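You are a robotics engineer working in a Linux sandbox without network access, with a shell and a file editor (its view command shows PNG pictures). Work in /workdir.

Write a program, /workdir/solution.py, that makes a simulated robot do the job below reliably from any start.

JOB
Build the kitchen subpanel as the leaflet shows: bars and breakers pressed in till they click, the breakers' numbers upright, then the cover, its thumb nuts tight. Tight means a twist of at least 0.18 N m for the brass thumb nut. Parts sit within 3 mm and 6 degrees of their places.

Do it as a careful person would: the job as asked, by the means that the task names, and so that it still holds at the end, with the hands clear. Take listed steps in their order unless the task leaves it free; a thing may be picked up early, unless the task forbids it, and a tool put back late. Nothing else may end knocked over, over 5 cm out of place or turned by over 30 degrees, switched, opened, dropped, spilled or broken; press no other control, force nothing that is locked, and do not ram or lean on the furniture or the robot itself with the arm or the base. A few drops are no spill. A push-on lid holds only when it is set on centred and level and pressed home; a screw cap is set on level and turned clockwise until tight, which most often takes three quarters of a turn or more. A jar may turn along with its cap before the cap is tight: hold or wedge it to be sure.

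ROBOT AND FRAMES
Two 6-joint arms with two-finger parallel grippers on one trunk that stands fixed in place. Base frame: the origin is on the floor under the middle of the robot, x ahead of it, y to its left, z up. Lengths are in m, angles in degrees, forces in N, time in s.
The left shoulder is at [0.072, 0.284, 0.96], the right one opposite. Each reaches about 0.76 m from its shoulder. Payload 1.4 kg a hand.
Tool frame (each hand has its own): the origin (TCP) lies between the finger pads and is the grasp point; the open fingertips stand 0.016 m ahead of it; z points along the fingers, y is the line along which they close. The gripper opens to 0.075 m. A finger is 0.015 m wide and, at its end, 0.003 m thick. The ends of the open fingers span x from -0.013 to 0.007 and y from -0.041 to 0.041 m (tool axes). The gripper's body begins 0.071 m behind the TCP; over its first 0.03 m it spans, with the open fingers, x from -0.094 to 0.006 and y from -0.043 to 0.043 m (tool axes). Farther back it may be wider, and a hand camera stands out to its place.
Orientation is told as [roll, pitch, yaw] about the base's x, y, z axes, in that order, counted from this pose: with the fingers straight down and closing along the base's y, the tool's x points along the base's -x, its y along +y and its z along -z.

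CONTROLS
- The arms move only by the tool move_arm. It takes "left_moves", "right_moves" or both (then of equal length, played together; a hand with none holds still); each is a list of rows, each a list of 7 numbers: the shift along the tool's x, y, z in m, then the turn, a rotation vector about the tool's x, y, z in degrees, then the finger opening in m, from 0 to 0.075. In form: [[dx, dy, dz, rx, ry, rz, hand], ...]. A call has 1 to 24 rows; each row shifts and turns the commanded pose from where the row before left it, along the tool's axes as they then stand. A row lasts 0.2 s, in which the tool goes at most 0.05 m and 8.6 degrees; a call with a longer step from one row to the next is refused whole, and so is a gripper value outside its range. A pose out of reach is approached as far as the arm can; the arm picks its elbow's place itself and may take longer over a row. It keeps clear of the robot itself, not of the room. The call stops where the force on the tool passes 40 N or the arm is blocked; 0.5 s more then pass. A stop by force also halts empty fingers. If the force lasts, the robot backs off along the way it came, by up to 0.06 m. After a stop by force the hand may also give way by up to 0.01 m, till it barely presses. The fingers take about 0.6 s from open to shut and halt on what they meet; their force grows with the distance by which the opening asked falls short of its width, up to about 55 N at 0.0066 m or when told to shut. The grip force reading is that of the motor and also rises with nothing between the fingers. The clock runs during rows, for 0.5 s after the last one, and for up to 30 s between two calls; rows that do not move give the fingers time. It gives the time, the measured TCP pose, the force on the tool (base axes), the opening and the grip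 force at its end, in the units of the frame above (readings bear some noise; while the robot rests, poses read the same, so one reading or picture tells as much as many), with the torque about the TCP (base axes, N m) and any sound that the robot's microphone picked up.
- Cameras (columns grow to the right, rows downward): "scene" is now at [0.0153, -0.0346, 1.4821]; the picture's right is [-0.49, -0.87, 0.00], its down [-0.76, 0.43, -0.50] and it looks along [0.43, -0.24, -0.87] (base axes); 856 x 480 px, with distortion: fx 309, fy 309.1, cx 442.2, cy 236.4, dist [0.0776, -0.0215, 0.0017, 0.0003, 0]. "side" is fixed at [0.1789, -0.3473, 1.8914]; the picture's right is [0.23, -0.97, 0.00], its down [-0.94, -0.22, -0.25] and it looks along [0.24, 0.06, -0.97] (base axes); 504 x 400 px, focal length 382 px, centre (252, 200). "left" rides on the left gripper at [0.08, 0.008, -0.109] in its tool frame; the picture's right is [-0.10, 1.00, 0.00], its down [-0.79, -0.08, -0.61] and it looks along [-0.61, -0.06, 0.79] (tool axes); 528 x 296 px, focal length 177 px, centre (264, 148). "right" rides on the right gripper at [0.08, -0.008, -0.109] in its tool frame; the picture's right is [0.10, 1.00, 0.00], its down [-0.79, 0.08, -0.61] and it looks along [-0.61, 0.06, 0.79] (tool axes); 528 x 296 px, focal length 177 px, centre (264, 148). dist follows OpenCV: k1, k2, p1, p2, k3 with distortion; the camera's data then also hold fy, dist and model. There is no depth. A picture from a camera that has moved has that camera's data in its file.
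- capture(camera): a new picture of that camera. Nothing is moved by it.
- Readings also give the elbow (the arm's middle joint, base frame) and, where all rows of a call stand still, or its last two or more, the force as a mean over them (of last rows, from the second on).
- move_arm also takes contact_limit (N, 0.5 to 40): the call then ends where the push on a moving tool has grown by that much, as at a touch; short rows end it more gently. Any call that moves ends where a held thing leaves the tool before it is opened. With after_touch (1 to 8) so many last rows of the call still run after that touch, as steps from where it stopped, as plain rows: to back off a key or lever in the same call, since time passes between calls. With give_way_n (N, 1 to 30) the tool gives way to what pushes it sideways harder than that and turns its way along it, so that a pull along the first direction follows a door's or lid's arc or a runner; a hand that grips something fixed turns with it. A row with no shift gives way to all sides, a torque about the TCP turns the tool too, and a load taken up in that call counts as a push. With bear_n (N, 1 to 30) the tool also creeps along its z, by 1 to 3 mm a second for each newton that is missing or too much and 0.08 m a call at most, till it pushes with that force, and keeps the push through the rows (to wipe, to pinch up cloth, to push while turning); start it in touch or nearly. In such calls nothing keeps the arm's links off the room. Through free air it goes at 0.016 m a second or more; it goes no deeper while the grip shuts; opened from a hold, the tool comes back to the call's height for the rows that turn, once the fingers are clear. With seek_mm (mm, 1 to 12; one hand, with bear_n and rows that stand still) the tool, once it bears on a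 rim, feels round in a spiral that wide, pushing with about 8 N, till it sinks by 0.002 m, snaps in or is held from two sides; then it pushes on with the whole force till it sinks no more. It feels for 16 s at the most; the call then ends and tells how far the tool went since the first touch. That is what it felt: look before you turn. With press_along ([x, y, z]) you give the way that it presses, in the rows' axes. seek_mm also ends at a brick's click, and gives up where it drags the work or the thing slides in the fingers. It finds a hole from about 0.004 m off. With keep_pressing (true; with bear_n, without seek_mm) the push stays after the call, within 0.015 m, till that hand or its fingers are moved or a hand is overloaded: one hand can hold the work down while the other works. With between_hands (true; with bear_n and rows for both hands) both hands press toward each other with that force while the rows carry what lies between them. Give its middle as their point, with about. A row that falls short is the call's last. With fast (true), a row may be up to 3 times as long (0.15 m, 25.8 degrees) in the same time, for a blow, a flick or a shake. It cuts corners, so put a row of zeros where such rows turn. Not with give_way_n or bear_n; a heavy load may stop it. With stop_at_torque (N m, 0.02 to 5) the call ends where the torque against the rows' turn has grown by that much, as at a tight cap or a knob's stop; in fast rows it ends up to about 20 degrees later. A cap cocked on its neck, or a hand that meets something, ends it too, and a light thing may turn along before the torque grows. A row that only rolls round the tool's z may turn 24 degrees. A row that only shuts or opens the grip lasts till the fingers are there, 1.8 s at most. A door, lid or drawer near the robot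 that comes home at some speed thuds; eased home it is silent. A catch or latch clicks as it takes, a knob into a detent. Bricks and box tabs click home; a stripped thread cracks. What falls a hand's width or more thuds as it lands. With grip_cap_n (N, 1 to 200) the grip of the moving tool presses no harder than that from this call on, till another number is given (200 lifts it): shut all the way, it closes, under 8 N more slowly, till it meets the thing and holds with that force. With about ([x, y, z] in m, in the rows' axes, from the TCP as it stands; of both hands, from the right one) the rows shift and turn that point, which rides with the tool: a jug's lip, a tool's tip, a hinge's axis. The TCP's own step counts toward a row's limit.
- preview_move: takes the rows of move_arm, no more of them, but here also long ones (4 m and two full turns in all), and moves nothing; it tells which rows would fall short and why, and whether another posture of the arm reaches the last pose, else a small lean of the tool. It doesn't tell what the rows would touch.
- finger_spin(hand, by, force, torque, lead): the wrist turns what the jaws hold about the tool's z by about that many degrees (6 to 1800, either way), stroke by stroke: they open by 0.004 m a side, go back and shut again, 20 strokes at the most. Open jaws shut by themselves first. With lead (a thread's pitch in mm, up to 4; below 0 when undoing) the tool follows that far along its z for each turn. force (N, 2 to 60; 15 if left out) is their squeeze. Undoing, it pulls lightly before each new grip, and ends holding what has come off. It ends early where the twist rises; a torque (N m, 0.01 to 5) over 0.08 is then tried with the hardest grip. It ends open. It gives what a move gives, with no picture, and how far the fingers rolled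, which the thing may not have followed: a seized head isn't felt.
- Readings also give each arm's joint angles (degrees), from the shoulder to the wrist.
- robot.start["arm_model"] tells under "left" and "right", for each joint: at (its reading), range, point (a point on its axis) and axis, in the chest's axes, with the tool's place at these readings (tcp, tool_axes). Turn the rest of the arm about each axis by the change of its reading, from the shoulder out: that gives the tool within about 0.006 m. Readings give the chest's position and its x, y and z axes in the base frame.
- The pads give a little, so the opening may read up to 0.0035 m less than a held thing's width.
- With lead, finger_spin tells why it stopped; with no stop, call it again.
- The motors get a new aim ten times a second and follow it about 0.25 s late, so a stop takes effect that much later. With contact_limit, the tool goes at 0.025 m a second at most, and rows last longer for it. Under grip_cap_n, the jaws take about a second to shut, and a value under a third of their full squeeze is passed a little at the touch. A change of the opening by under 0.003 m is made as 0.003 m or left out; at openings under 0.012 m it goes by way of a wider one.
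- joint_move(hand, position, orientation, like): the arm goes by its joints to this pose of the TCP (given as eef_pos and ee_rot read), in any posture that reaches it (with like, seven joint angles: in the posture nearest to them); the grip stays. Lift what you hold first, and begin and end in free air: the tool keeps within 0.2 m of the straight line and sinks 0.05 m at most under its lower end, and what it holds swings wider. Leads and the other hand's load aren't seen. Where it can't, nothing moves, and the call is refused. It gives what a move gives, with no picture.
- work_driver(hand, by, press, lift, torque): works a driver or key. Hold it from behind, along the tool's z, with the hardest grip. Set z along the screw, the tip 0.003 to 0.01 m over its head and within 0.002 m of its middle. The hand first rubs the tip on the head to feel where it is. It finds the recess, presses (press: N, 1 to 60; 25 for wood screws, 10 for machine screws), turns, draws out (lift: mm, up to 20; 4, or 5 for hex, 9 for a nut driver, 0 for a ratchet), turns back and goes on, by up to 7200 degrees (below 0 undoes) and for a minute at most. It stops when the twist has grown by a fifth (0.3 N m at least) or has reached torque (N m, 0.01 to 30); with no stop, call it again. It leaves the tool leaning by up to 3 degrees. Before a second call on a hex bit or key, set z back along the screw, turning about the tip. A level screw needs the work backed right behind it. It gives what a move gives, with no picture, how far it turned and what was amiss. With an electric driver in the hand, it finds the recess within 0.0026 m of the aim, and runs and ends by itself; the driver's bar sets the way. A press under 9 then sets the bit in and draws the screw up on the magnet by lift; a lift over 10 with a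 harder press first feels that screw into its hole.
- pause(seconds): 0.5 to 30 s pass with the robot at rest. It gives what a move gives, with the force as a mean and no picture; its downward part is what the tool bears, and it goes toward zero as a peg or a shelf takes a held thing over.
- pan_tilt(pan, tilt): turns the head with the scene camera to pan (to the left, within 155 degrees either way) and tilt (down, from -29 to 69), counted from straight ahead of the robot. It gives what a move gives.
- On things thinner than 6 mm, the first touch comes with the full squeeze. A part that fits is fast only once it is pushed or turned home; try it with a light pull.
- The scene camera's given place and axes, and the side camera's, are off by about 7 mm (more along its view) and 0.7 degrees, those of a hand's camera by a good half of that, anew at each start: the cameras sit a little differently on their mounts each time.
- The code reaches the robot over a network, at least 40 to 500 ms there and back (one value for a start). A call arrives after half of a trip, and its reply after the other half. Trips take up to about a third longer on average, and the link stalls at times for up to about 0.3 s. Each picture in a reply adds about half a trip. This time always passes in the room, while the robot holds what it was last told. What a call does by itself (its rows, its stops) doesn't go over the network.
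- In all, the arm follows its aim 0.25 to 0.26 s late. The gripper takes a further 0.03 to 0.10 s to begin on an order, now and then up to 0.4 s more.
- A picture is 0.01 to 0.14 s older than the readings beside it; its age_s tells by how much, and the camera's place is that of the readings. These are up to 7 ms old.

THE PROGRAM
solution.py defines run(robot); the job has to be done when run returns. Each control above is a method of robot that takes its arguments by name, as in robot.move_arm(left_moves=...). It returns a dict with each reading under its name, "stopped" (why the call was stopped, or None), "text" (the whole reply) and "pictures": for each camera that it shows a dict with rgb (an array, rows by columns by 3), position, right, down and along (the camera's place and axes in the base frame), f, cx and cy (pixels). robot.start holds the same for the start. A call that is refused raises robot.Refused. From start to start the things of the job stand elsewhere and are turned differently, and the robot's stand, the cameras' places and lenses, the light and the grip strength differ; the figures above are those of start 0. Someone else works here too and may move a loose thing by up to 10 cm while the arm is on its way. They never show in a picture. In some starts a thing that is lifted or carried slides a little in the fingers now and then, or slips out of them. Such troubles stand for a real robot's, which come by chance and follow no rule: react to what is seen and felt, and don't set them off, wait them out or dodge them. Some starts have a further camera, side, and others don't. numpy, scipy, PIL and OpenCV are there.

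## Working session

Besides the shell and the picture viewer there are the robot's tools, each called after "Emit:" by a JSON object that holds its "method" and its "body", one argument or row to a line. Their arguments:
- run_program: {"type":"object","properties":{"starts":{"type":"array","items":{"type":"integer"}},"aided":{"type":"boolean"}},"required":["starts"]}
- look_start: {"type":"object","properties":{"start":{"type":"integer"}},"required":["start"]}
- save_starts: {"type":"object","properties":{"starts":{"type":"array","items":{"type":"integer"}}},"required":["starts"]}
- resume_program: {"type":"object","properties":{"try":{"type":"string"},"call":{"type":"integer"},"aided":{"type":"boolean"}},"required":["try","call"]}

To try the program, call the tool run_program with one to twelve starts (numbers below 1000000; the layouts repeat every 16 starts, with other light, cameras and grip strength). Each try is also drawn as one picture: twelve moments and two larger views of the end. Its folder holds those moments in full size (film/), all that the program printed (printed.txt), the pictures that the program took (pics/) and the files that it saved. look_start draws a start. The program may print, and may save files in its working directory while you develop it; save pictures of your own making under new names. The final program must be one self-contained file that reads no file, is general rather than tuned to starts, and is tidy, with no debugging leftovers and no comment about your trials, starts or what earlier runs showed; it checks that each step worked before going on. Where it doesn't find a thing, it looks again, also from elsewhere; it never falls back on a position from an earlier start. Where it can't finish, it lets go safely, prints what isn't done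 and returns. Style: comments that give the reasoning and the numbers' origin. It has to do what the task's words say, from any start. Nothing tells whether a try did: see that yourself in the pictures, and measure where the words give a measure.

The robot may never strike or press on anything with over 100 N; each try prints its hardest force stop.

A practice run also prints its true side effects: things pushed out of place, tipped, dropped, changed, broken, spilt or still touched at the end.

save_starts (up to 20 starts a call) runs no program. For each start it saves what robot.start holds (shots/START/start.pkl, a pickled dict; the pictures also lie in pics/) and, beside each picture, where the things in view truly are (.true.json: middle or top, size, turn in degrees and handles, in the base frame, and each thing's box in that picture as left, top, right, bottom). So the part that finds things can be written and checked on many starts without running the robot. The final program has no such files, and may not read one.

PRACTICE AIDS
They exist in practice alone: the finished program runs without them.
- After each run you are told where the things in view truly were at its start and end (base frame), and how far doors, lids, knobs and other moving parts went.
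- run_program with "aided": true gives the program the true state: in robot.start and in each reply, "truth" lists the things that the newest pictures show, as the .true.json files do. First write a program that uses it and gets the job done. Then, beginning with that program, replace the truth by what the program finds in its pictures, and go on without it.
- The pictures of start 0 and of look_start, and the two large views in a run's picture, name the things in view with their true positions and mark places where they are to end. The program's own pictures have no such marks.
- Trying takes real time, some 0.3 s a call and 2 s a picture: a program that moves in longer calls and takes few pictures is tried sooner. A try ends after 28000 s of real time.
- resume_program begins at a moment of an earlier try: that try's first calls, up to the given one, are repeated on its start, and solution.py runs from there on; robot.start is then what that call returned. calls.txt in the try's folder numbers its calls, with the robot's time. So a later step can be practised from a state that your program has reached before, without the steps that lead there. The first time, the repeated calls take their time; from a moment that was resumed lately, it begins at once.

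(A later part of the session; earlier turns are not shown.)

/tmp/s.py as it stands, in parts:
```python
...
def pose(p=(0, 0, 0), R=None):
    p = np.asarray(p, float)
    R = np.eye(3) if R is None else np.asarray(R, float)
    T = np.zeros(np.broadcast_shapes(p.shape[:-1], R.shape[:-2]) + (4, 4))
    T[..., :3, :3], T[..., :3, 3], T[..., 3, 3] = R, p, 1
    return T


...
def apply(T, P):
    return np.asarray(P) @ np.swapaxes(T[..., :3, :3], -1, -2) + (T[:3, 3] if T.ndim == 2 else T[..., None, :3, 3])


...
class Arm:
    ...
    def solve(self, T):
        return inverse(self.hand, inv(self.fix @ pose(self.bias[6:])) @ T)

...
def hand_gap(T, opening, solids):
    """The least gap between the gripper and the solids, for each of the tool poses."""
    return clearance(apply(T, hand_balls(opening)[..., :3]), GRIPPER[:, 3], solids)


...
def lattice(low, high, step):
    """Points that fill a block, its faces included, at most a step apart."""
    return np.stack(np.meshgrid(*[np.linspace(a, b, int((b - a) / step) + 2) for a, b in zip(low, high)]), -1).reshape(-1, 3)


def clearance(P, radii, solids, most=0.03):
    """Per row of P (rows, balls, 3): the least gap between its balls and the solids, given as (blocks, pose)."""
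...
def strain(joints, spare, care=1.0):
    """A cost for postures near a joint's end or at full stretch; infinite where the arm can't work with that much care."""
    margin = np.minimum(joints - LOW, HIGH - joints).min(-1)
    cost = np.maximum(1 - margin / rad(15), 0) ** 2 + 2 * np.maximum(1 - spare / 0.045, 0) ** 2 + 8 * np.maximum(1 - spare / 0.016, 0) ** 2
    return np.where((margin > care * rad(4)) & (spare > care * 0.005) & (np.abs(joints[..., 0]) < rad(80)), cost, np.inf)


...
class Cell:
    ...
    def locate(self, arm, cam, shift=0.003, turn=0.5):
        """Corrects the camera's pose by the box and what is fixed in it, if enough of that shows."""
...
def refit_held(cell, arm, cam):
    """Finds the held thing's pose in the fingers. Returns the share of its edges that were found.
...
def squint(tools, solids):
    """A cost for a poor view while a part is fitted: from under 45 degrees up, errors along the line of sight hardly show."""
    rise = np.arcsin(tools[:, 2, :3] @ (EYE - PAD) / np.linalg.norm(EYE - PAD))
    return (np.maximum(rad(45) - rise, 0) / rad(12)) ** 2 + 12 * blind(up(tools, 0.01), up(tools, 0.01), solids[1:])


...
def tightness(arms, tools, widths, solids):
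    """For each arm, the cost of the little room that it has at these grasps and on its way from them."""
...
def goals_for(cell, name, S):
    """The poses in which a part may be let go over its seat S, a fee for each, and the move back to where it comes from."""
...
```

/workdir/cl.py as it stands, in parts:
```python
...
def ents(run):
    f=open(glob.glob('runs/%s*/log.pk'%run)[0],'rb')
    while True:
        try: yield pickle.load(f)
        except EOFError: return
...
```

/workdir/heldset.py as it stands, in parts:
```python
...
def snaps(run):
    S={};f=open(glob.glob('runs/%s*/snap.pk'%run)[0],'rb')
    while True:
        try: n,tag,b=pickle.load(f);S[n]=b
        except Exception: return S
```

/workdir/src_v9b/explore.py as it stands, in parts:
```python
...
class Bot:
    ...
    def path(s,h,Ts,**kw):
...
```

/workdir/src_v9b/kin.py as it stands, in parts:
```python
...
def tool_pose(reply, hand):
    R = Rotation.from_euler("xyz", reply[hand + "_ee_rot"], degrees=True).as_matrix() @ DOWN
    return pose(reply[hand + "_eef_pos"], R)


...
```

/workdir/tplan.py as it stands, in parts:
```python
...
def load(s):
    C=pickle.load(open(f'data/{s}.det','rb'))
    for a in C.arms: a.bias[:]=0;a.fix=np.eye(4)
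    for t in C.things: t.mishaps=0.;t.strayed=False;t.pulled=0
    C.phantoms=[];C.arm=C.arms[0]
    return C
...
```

View /workdir/v/a.png

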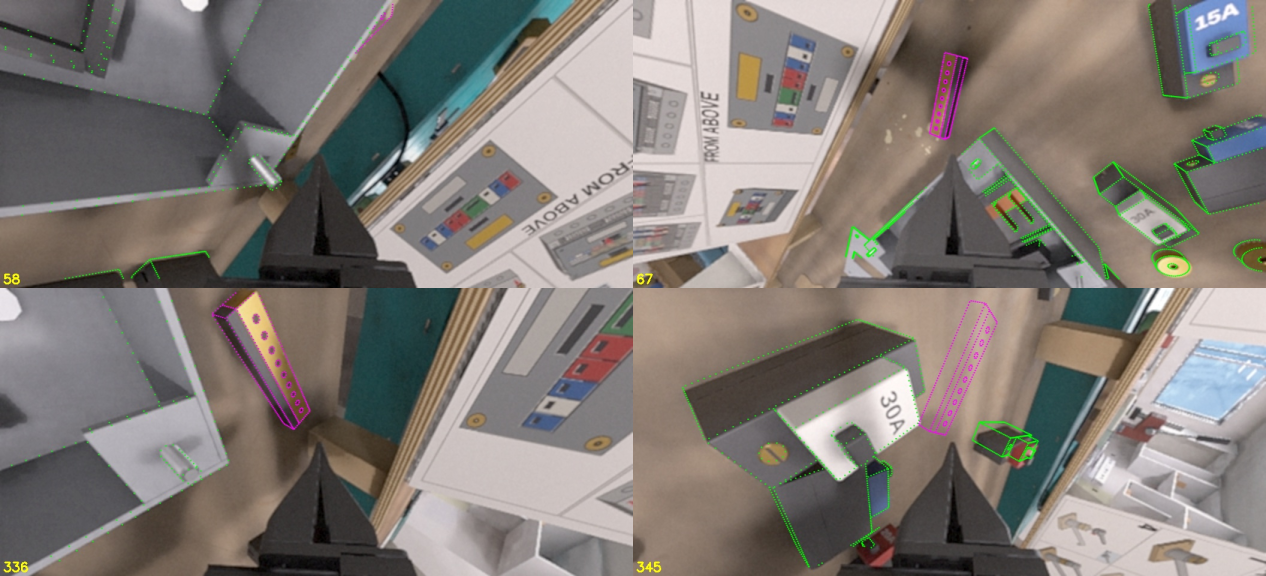

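```bash
cd /workdir; cat q3.py; sed -n 1,12p cl.py; cat > drs.py <<'E'
import sys,glob,re;sys.path[:0]=['src','.']
from cl import ents
from kin import *
np.set_printoptions(precision=2,suppress=True)
for run in sorted(sum([glob.glob('runs/%s*'%p) for p in sys.argv[1:]],[])):
    L=[l.split() for l in open(run+'/notes.txt')];D=[]
    for i,w in enumerate(L):
        if len(w)>2 and w[2]=='drag':
            nx=next((int(v[0]) for v in L[i+1:] if len(v)>2 and v[2] in('saved',)),99999)
            nums=[float(x) for x in re.findall(r'-?\d+',' '.join(w).split('[',1)[1])];D.append((int(w[0]),nx,w[3],w[6],nums))
    if not D: continue
    E=list(ents(run[5:]));out=[]
    for a,b,name,hand,(x,y,dx,dy) in D:
        es=[e for e in E if a<e['n']<=b]
        k=next((k for k,e in enumerate(es) if e['call']=='move_arm' and len(e['kw'].get(hand+'_moves',[]))>0 and k>3 and es[k-1]['call']=='move_arm' and e['r'][hand+'_eef_pos'][2]<.82 and np.hypot(*(np.array(e['r'][hand+'_eef_pos'])-es[k-1]['r'][hand+'_eef_pos'])[:2])>.7e-3*np.hypot(dx,dy) and es[k-1]['r'][hand+'_eef_pos'][2]<.80),None)
        if k is None: continue
        def near(es,p):
            for e in es:
                if e['call']=='capture' and e.get('truth'):
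                    c=[np.array(t['centre']) for t in e['truth'] if name in t['name'] and 'centre' in t]
                    c=[v for v in c if np.hypot(*(v[:2]-p))<.06+ (0 if es is not post else np.hypot(dx,dy)/2e3)]
                    if c: return min(c,key=lambda v:np.hypot(*(v[:2]-p)))
        post=[e for e in E if e['n']>es[k]['n']][:60];A=near(es[:k][::-1],np.array([x,y])/1e3+[.012,.0]);
        if A is None: continue
        B=near(post,A[:2]+np.array([dx,dy])/2e3)
        if B is None: continue
        g=-tool_pose(es[k-1]['r'],hand)[2,:3];fr=(B-A)[:2]@[dx,dy]*1e3/(dx*dx+dy*dy)
        out.append('%d %s g(%.1f %.1f %.1f) L%.0f f%.1f'%(a,name[:3],*g,np.hypot(dx,dy),fr))
    print(run[5:],'; '.join(out))
E
python drs.py 041 042
```

```text
import sys
from cl import *
# q3.py run name x y a b : truth of the named thing nearest (x,y) mm at captures a..b
run,name,x,y,a,b=sys.argv[1:3]+list(map(float,sys.argv[3:7]));prev=None
for e in ents(run):
    if a<=e['n']<=b and e.get('truth'):
        c=[t for t in e['truth'] if name in t['name'] and 'centre' in t]
        if c:
            t=min(c,key=lambda t:np.hypot(t['centre'][0]*1e3-x,t['centre'][1]*1e3-y));s='%s yaw %.0f tilt %s z %s'%([round(v*1e3) for v in t['centre']],t['yaw'],t['tilt'],[round(v*1e3) for v in t['foot_top_z']])
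            if s!=prev: print(e['n'],s)
            prev=s
    if e['n']>b: break
import sys,glob,pickle
import numpy as np
def ents(run):
    f=open(glob.glob('runs/%s*/log.pk'%run)[0],'rb')
    while True:
        try: yield pickle.load(f)
        except EOFError: return
if __name__=='__main__':
  run,a,b=sys.argv[1],int(sys.argv[2]),int(sys.argv[3])
  for e in ents(run):
    if a<=e['n']<=b:
        if e['call']=='move_arm':
041_start32 186 neu g(0.0 0.4 0.9) L30 f0.9; 663 blu g(0.0 -0.3 1.0) L75 f1.0; 677 blu g(0.0 -0.3 0.9) L30 f0.8; 842 whi g(0.0 0.9 0.5) L60 f0.8
041_start33 38 gre g(0.4 0.8 0.5) L120 f0.6
041_start34 394 red g(0.0 -0.4 0.9) L45 f0.8
041_start36 893 blu g(-0.0 -0.2 1.0) L30 f1.1
041_start37 396 blu g(0.0 -0.6 0.8) L45 f1.0; 506 red g(0.1 -0.8 0.5) L150 f1.0
041_start38 40 gre g(-0.0 0.1 1.0) L30 f1.5; 85 whi g(0.0 -0.6 0.8) L165 f1.0; 506 red g(0.3 -0.7 0.6) L150 f0.8; 520 red g(0.0 -0.8 0.6) L135 f0.9; 1286 blu g(0.1 0.7 0.7) L150 f0.2; 1297 blu g(0.0 -0.5 0.8) L105 f1.0
041_start39 43 neu g(0.8 -0.0 0.6) L30 f0.0; 54 blu g(0.0 -0.5 0.8) L180 f1.0; 66 neu g(0.0 -0.6 0.8) L150 f1.0; 666 red g(-0.0 0.0 1.0) L30 f0.9; 1060 whi g(0.0 0.6 0.8) L30 f0.7
041_start42 45 gre g(0.1 -0.5 0.8) L60 f1.2; 352 blu g(0.0 0.0 1.0) L30 f1.0; 365 red g(0.5 0.5 0.7) L180 f0.0; 385 red g(0.6 0.6 0.5) L180 f0.0; 406 red g(0.6 -0.2 0.8) L60 f1.0; 420 red g(0.1 -0.6 0.8) L150 f1.0; 433 red g(0.1 -0.7 0.7) L180 f0.6; 443 red g(0.1 -0.7 0.7) L60 f0.4; 455 red g(0.0 0.5 0.8) L120 f1.0; 468 red g(-0.0 0.3 0.9) L75 f1.0; 480 red g(-0.0 0.2 1.0) L90 f0.9; 493 red g(0.1 -0.3 0.9) L45 f1.0; 506 red g(0.0 -0.2 1.0) L60 f1.0; 516 red g(-0.0 0.2 1.0) L75 f1.0; 528 red g(-0.1 -0.2 1.0) L45 f1.0; 654 red g(-0.2 0.4 0.9) L60 f1.0; 666 red g(0.1 -0.9 0.5) L180 f0.8
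041_start43 52 gro g(0.3 -0.6 0.7) L45 f0.0; 119 gro g(0.0 -0.8 0.6) L90 f0.1; 147 gro g(0.0 -0.8 0.6) L180 f0.1; 167 gro g(0.6 0.6 0.6) L105 f0.0; 185 gro g(0.1 -0.7 0.7) L60 f0.0; 196 gro g(0.0 -0.7 0.7) L45 f0.1; 206 gro g(0.1 -0.7 0.7) L165 f0.0; 223 gro g(0.1 -0.6 0.8) L150 f0.8
041_start45 42 gre g(-0.0 0.7 0.7) L180 f0.9; 894 blu g(0.0 -0.0 1.0) L30 f1.1; 1125 whi g(0.0 -0.4 0.9) L90 f1.0
041_start47 189 gre g(-0.0 -0.6 0.8) L75 f0.8; 201 gre g(-0.0 -0.6 0.8) L135 f0.7; 441 red g(0.1 0.7 0.8) L30 f1.0; 691 blu g(-0.0 -0.5 0.9) L90 f1.0; 703 blu g(-0.0 -0.1 1.0) L75 f1.0
042_start53 461 blu g(0.0 -0.7 0.7) L45 f1.0; 504 red g(0.0 -0.9 0.4) L150 f1.0
042_start57 39 whi g(-0.0 -0.4 0.9) L60 f1.0; 51 red g(-0.2 0.6 0.8) L135 f1.0
042_start59 147 gro g(-0.3 -0.8 0.6) L30 f0.4; 161 gro g(0.0 -0.7 0.7) L180 f0.0; 250 gro g(0.1 -0.7 0.7) L180 f0.0; 283 gro g(0.1 -0.7 0.7) L180 f0.0; 333 gro g(0.1 -0.7 0.7) L180 f0.0; 368 gro g(0.1 -0.7 0.7) L180 f0.0; 402 gro g(0.1 -0.7 0.7) L180 f0.0; 435 gro g(0.1 -0.7 0.7) L180 f0.0; 493 gro g(0.1 -0.7 0.7) L180 f0.0; 527 gro g(0.1 -0.7 0.7) L165 f0.0; 545 gro g(0.1 -0.7 0.7) L165 f0.0; 562 gro g(0.1 -0.7 0.7) L120 f0.0; 573 gro g(0.0 -0.7 0.7) L165 f0.0; 591 gro g(0.1 -0.7 0.7) L165 f0.0; 609 gro g(0.1 -0.7 0.7) L165 f0.0; 628 gro g(0.1 -0.7 0.7) L165 f0.0; 645 gro g(0.1 -0.7 0.7) L150 f0.0; 661 gro g(0.1 -0.7 0.7) L150 f0.0; 679 gro g(0.1 -0.7 0.7) L150 f0.0; 696 gro g(0.1 -0.7 0.7) L150 f0.0; 713 gro g(0.0 -0.7 0.7) L150 f0.0; 724 gro g(0.1 -0.7 0.7) L150 f0.0; 740 gro g(0.1 -0.6 0.8) L150 f0.8
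```

```bash
cd /workdir; cat > trk.py <<'E'
from tplan import *
def test(s,tname,rname,side):
    C=load(s);t=max((t for t in C.things if tname in t.name),key=lambda t:t.middle[0]);kind=KINDS[rname]
    solids=C.solids(*C.things)
    c=apply(inv(C.box),t.middle);a=apply(C.box,(c[0],c[1]-side*.055,0));b=apply(C.box,(min(c[0],.16),side*.17,0))
    path=np.linspace(a,b,6);path[:,2]=BENCH+.004
    pts=np.concatenate([lattice(lo,hi,.014) for lo,hi,*_ in kind.blocks]).round(4);pts=np.unique(pts,axis=0)
    pad=apply(kind.tools,PAD[None])[:,0];G=np.nonzero(np.linalg.norm(pad-kind.middle,axis=1)>.24*kind.size.max())[0]
    yaws,leans,rolls=rad(np.mgrid[-45:46:15,20:76:7,-110:111:22].reshape(3,-1));res=[]
    for arm in C.arms:
        R=rot(2,np.arctan2(*(path.mean(0)-BASE[arm.hand])[1::-1])+yaws)@rot(1,-leans)@rot(2,rolls)@DOWN
        for g in G:
            P=apply(inv(kind.tools[g]),pts);W=(R@P.T).transpose(0,2,1);z=W[...,2]-W[...,2].min(1,keepdims=True);w=(z<.008)[...,None]
            tip=(W*w).sum(1)/w.sum(1);tip[:,2]=W[...,2].min(1)
            tools=pose(path[:,None]-tip,R);q,sp=arm.solve(tools[[0,-1]]);cost=strain(q,sp).max(0);ok=np.nonzero(cost<3)[0]
            if not len(ok): continue
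            T=tools[:,ok].reshape(-1,4,4)
            gap=np.minimum(hand_gap(T,kind.widths[g],solids),clearance(apply(T,P),np.zeros(len(P)),solids[1:])).reshape(6,-1).min(0)
            sc=cost[ok]+3*np.maximum(1-gap/.015,0)**2+9*(gap<.003)
            k=sc.argmin();i=ok[k];res.append((sc[k],arm.hand[0],'xyz'[np.abs(kind.tools[g][:3,1]).argmax()],kind.final[g],fmt(pad[g]*1e3,0),fmt(P.mean(0)*1e3,0),'ylr',fmt(np.degrees([yaws[i],leans[i],rolls[i]]),0),'sp%.0f gap%.0f'%(sp[:,i].min()*1e3,gap[k]*1e3)))
    res.sort();print(s,rname,side,fmt(c[:2]*1e3,0),sum(r[0]<2 for r in res))
    for r in res[:3]: print('   %.1f'%r[0],*r[1:])
for s,tn,rn in ((8,'neutral','ground bar'),(3,'neutral','ground bar'),(8,'neutral','red breaker'),(8,'neutral','neutral bar')):
    t0=time.time();test(s,tn,rn,-1);print(time.time()-t0)
E
python trk.py
```

```text
8 ground bar -1 [157 -63] 30
   0.5 r x True [0 -40 24] [16 -0 49] ylr [0 55 -44] sp26 gap12
   0.5 r x True [0 40 24] [16 0 49] ylr [0 55 -44] sp26 gap12
   0.5 r x True [0 -40 20] [24 -0 43] ylr [-15 55 -44] sp22 gap14
33.72309350967407
3 ground bar -1 [185 6] 136
   0.0 r x True [0 -40 20] [24 -0 43] ylr [-15 55 -44] sp47 gap18
   0.0 r x True [0 -40 24] [16 -0 49] ylr [-15 55 -44] sp56 gap16
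   0.0 r x True [0 -40 27] [6 -0 53] ylr [15 55 -44] sp49 gap17
46.90462040901184
8 red breaker -1 [157 -63] 0
   12.0 r z False [-31 0 22] [19 10 34] ylr [-15 62 -44] sp28 gap1
   12.0 r z False [31 0 22] [19 10 35] ylr [-15 62 -44] sp28 gap1
   12.5 r y True [7 0 58] [-3 -0 38] ylr [0 55 -44] sp21 gap0
17.31994342803955
8 neutral bar -1 [157 -63] 0
   15.2 r z False [-3 21 12] [7 0 30] ylr [-15 62 -44] sp33 gap-6
   15.2 r z False [2 -21 12] [7 0 30] ylr [-15 62 -44] sp33 gap-6
   15.2 r z False [-2 -21 12] [7 -0 30] ylr [-15 62 -44] sp33 gap-6
24.02235984802246
```

```bash
cd /workdir; sed -n 30,45p heldset.py; python - <<'E'
from heldset import *
from cl import ents
S=snaps('042_start62');E={e['n']:e for e in ents('042_start62') if e['call']=='capture' and e['n'] in(1240,1261,1283)}
for n,e in E.items():
    C,arm,cam=load(S[n][1] if isinstance(S[n],tuple) else S[n],e)
    for step in range(2):
        Sx=C.box@LEAFLET[11][1];poses,fees,entry=goals_for(C,'white breaker',Sx);tools=poses@C.grasp;solids=C.solids()
        q,sp=arm.solve(tools);q2,sp2=arm.solve(entry@tools)
        print(n,fmt(np.degrees(q),0),fmt(sp*1e3),fmt(np.degrees(q2),0),fmt(sp2*1e3),squint(tools,solids),tightness([arm],tools,np.array([arm.width]),solids),hand_gap(tools,arm.width+.008,solids[1:]))
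        if not step: refit_held(C,arm,cam);C.locate(arm,cam)
E
```

```text
    while True:
        try: n,tag,b=pickle.load(f);S[n]=b
        except Exception: return S
1240 [30 59 -33 -62 -18 -23] [35.9] [32 67 -61 -38 -25 -22] [4.3] [5.8016] [array([0.0163])] [0.0047]
1240 [29 60 -35 -60 -18 -24] [32.5] [32 70 -70 -33 -24 -22] [0.9] [5.3027] [array([0.0559])] [0.0044]
1261 [30 59 -33 -62 -18 -23] [36.8] [32 66 -60 -39 -25 -22] [5.2] [5.7932] [array([0.0706])] [0.0042]
1261 [29 61 -37 -58 -17 -24] [30.4] [32 74 -76 -29 -23 -23] [-1.3] [4.9413] [array([0.2201])] [0.0037]
1283 [30 59 -32 -64 -19 -23] [38.1] [32 65 -58 -41 -25 -22] [6.7] [6.1244] [array([0.0112])] [0.0047]
1283 [29 61 -38 -58 -17 -24] [29.1] [32 74 -76 -29 -24 -23] [-2.7] [5.065] [array([0.0777])] [0.0043]
```

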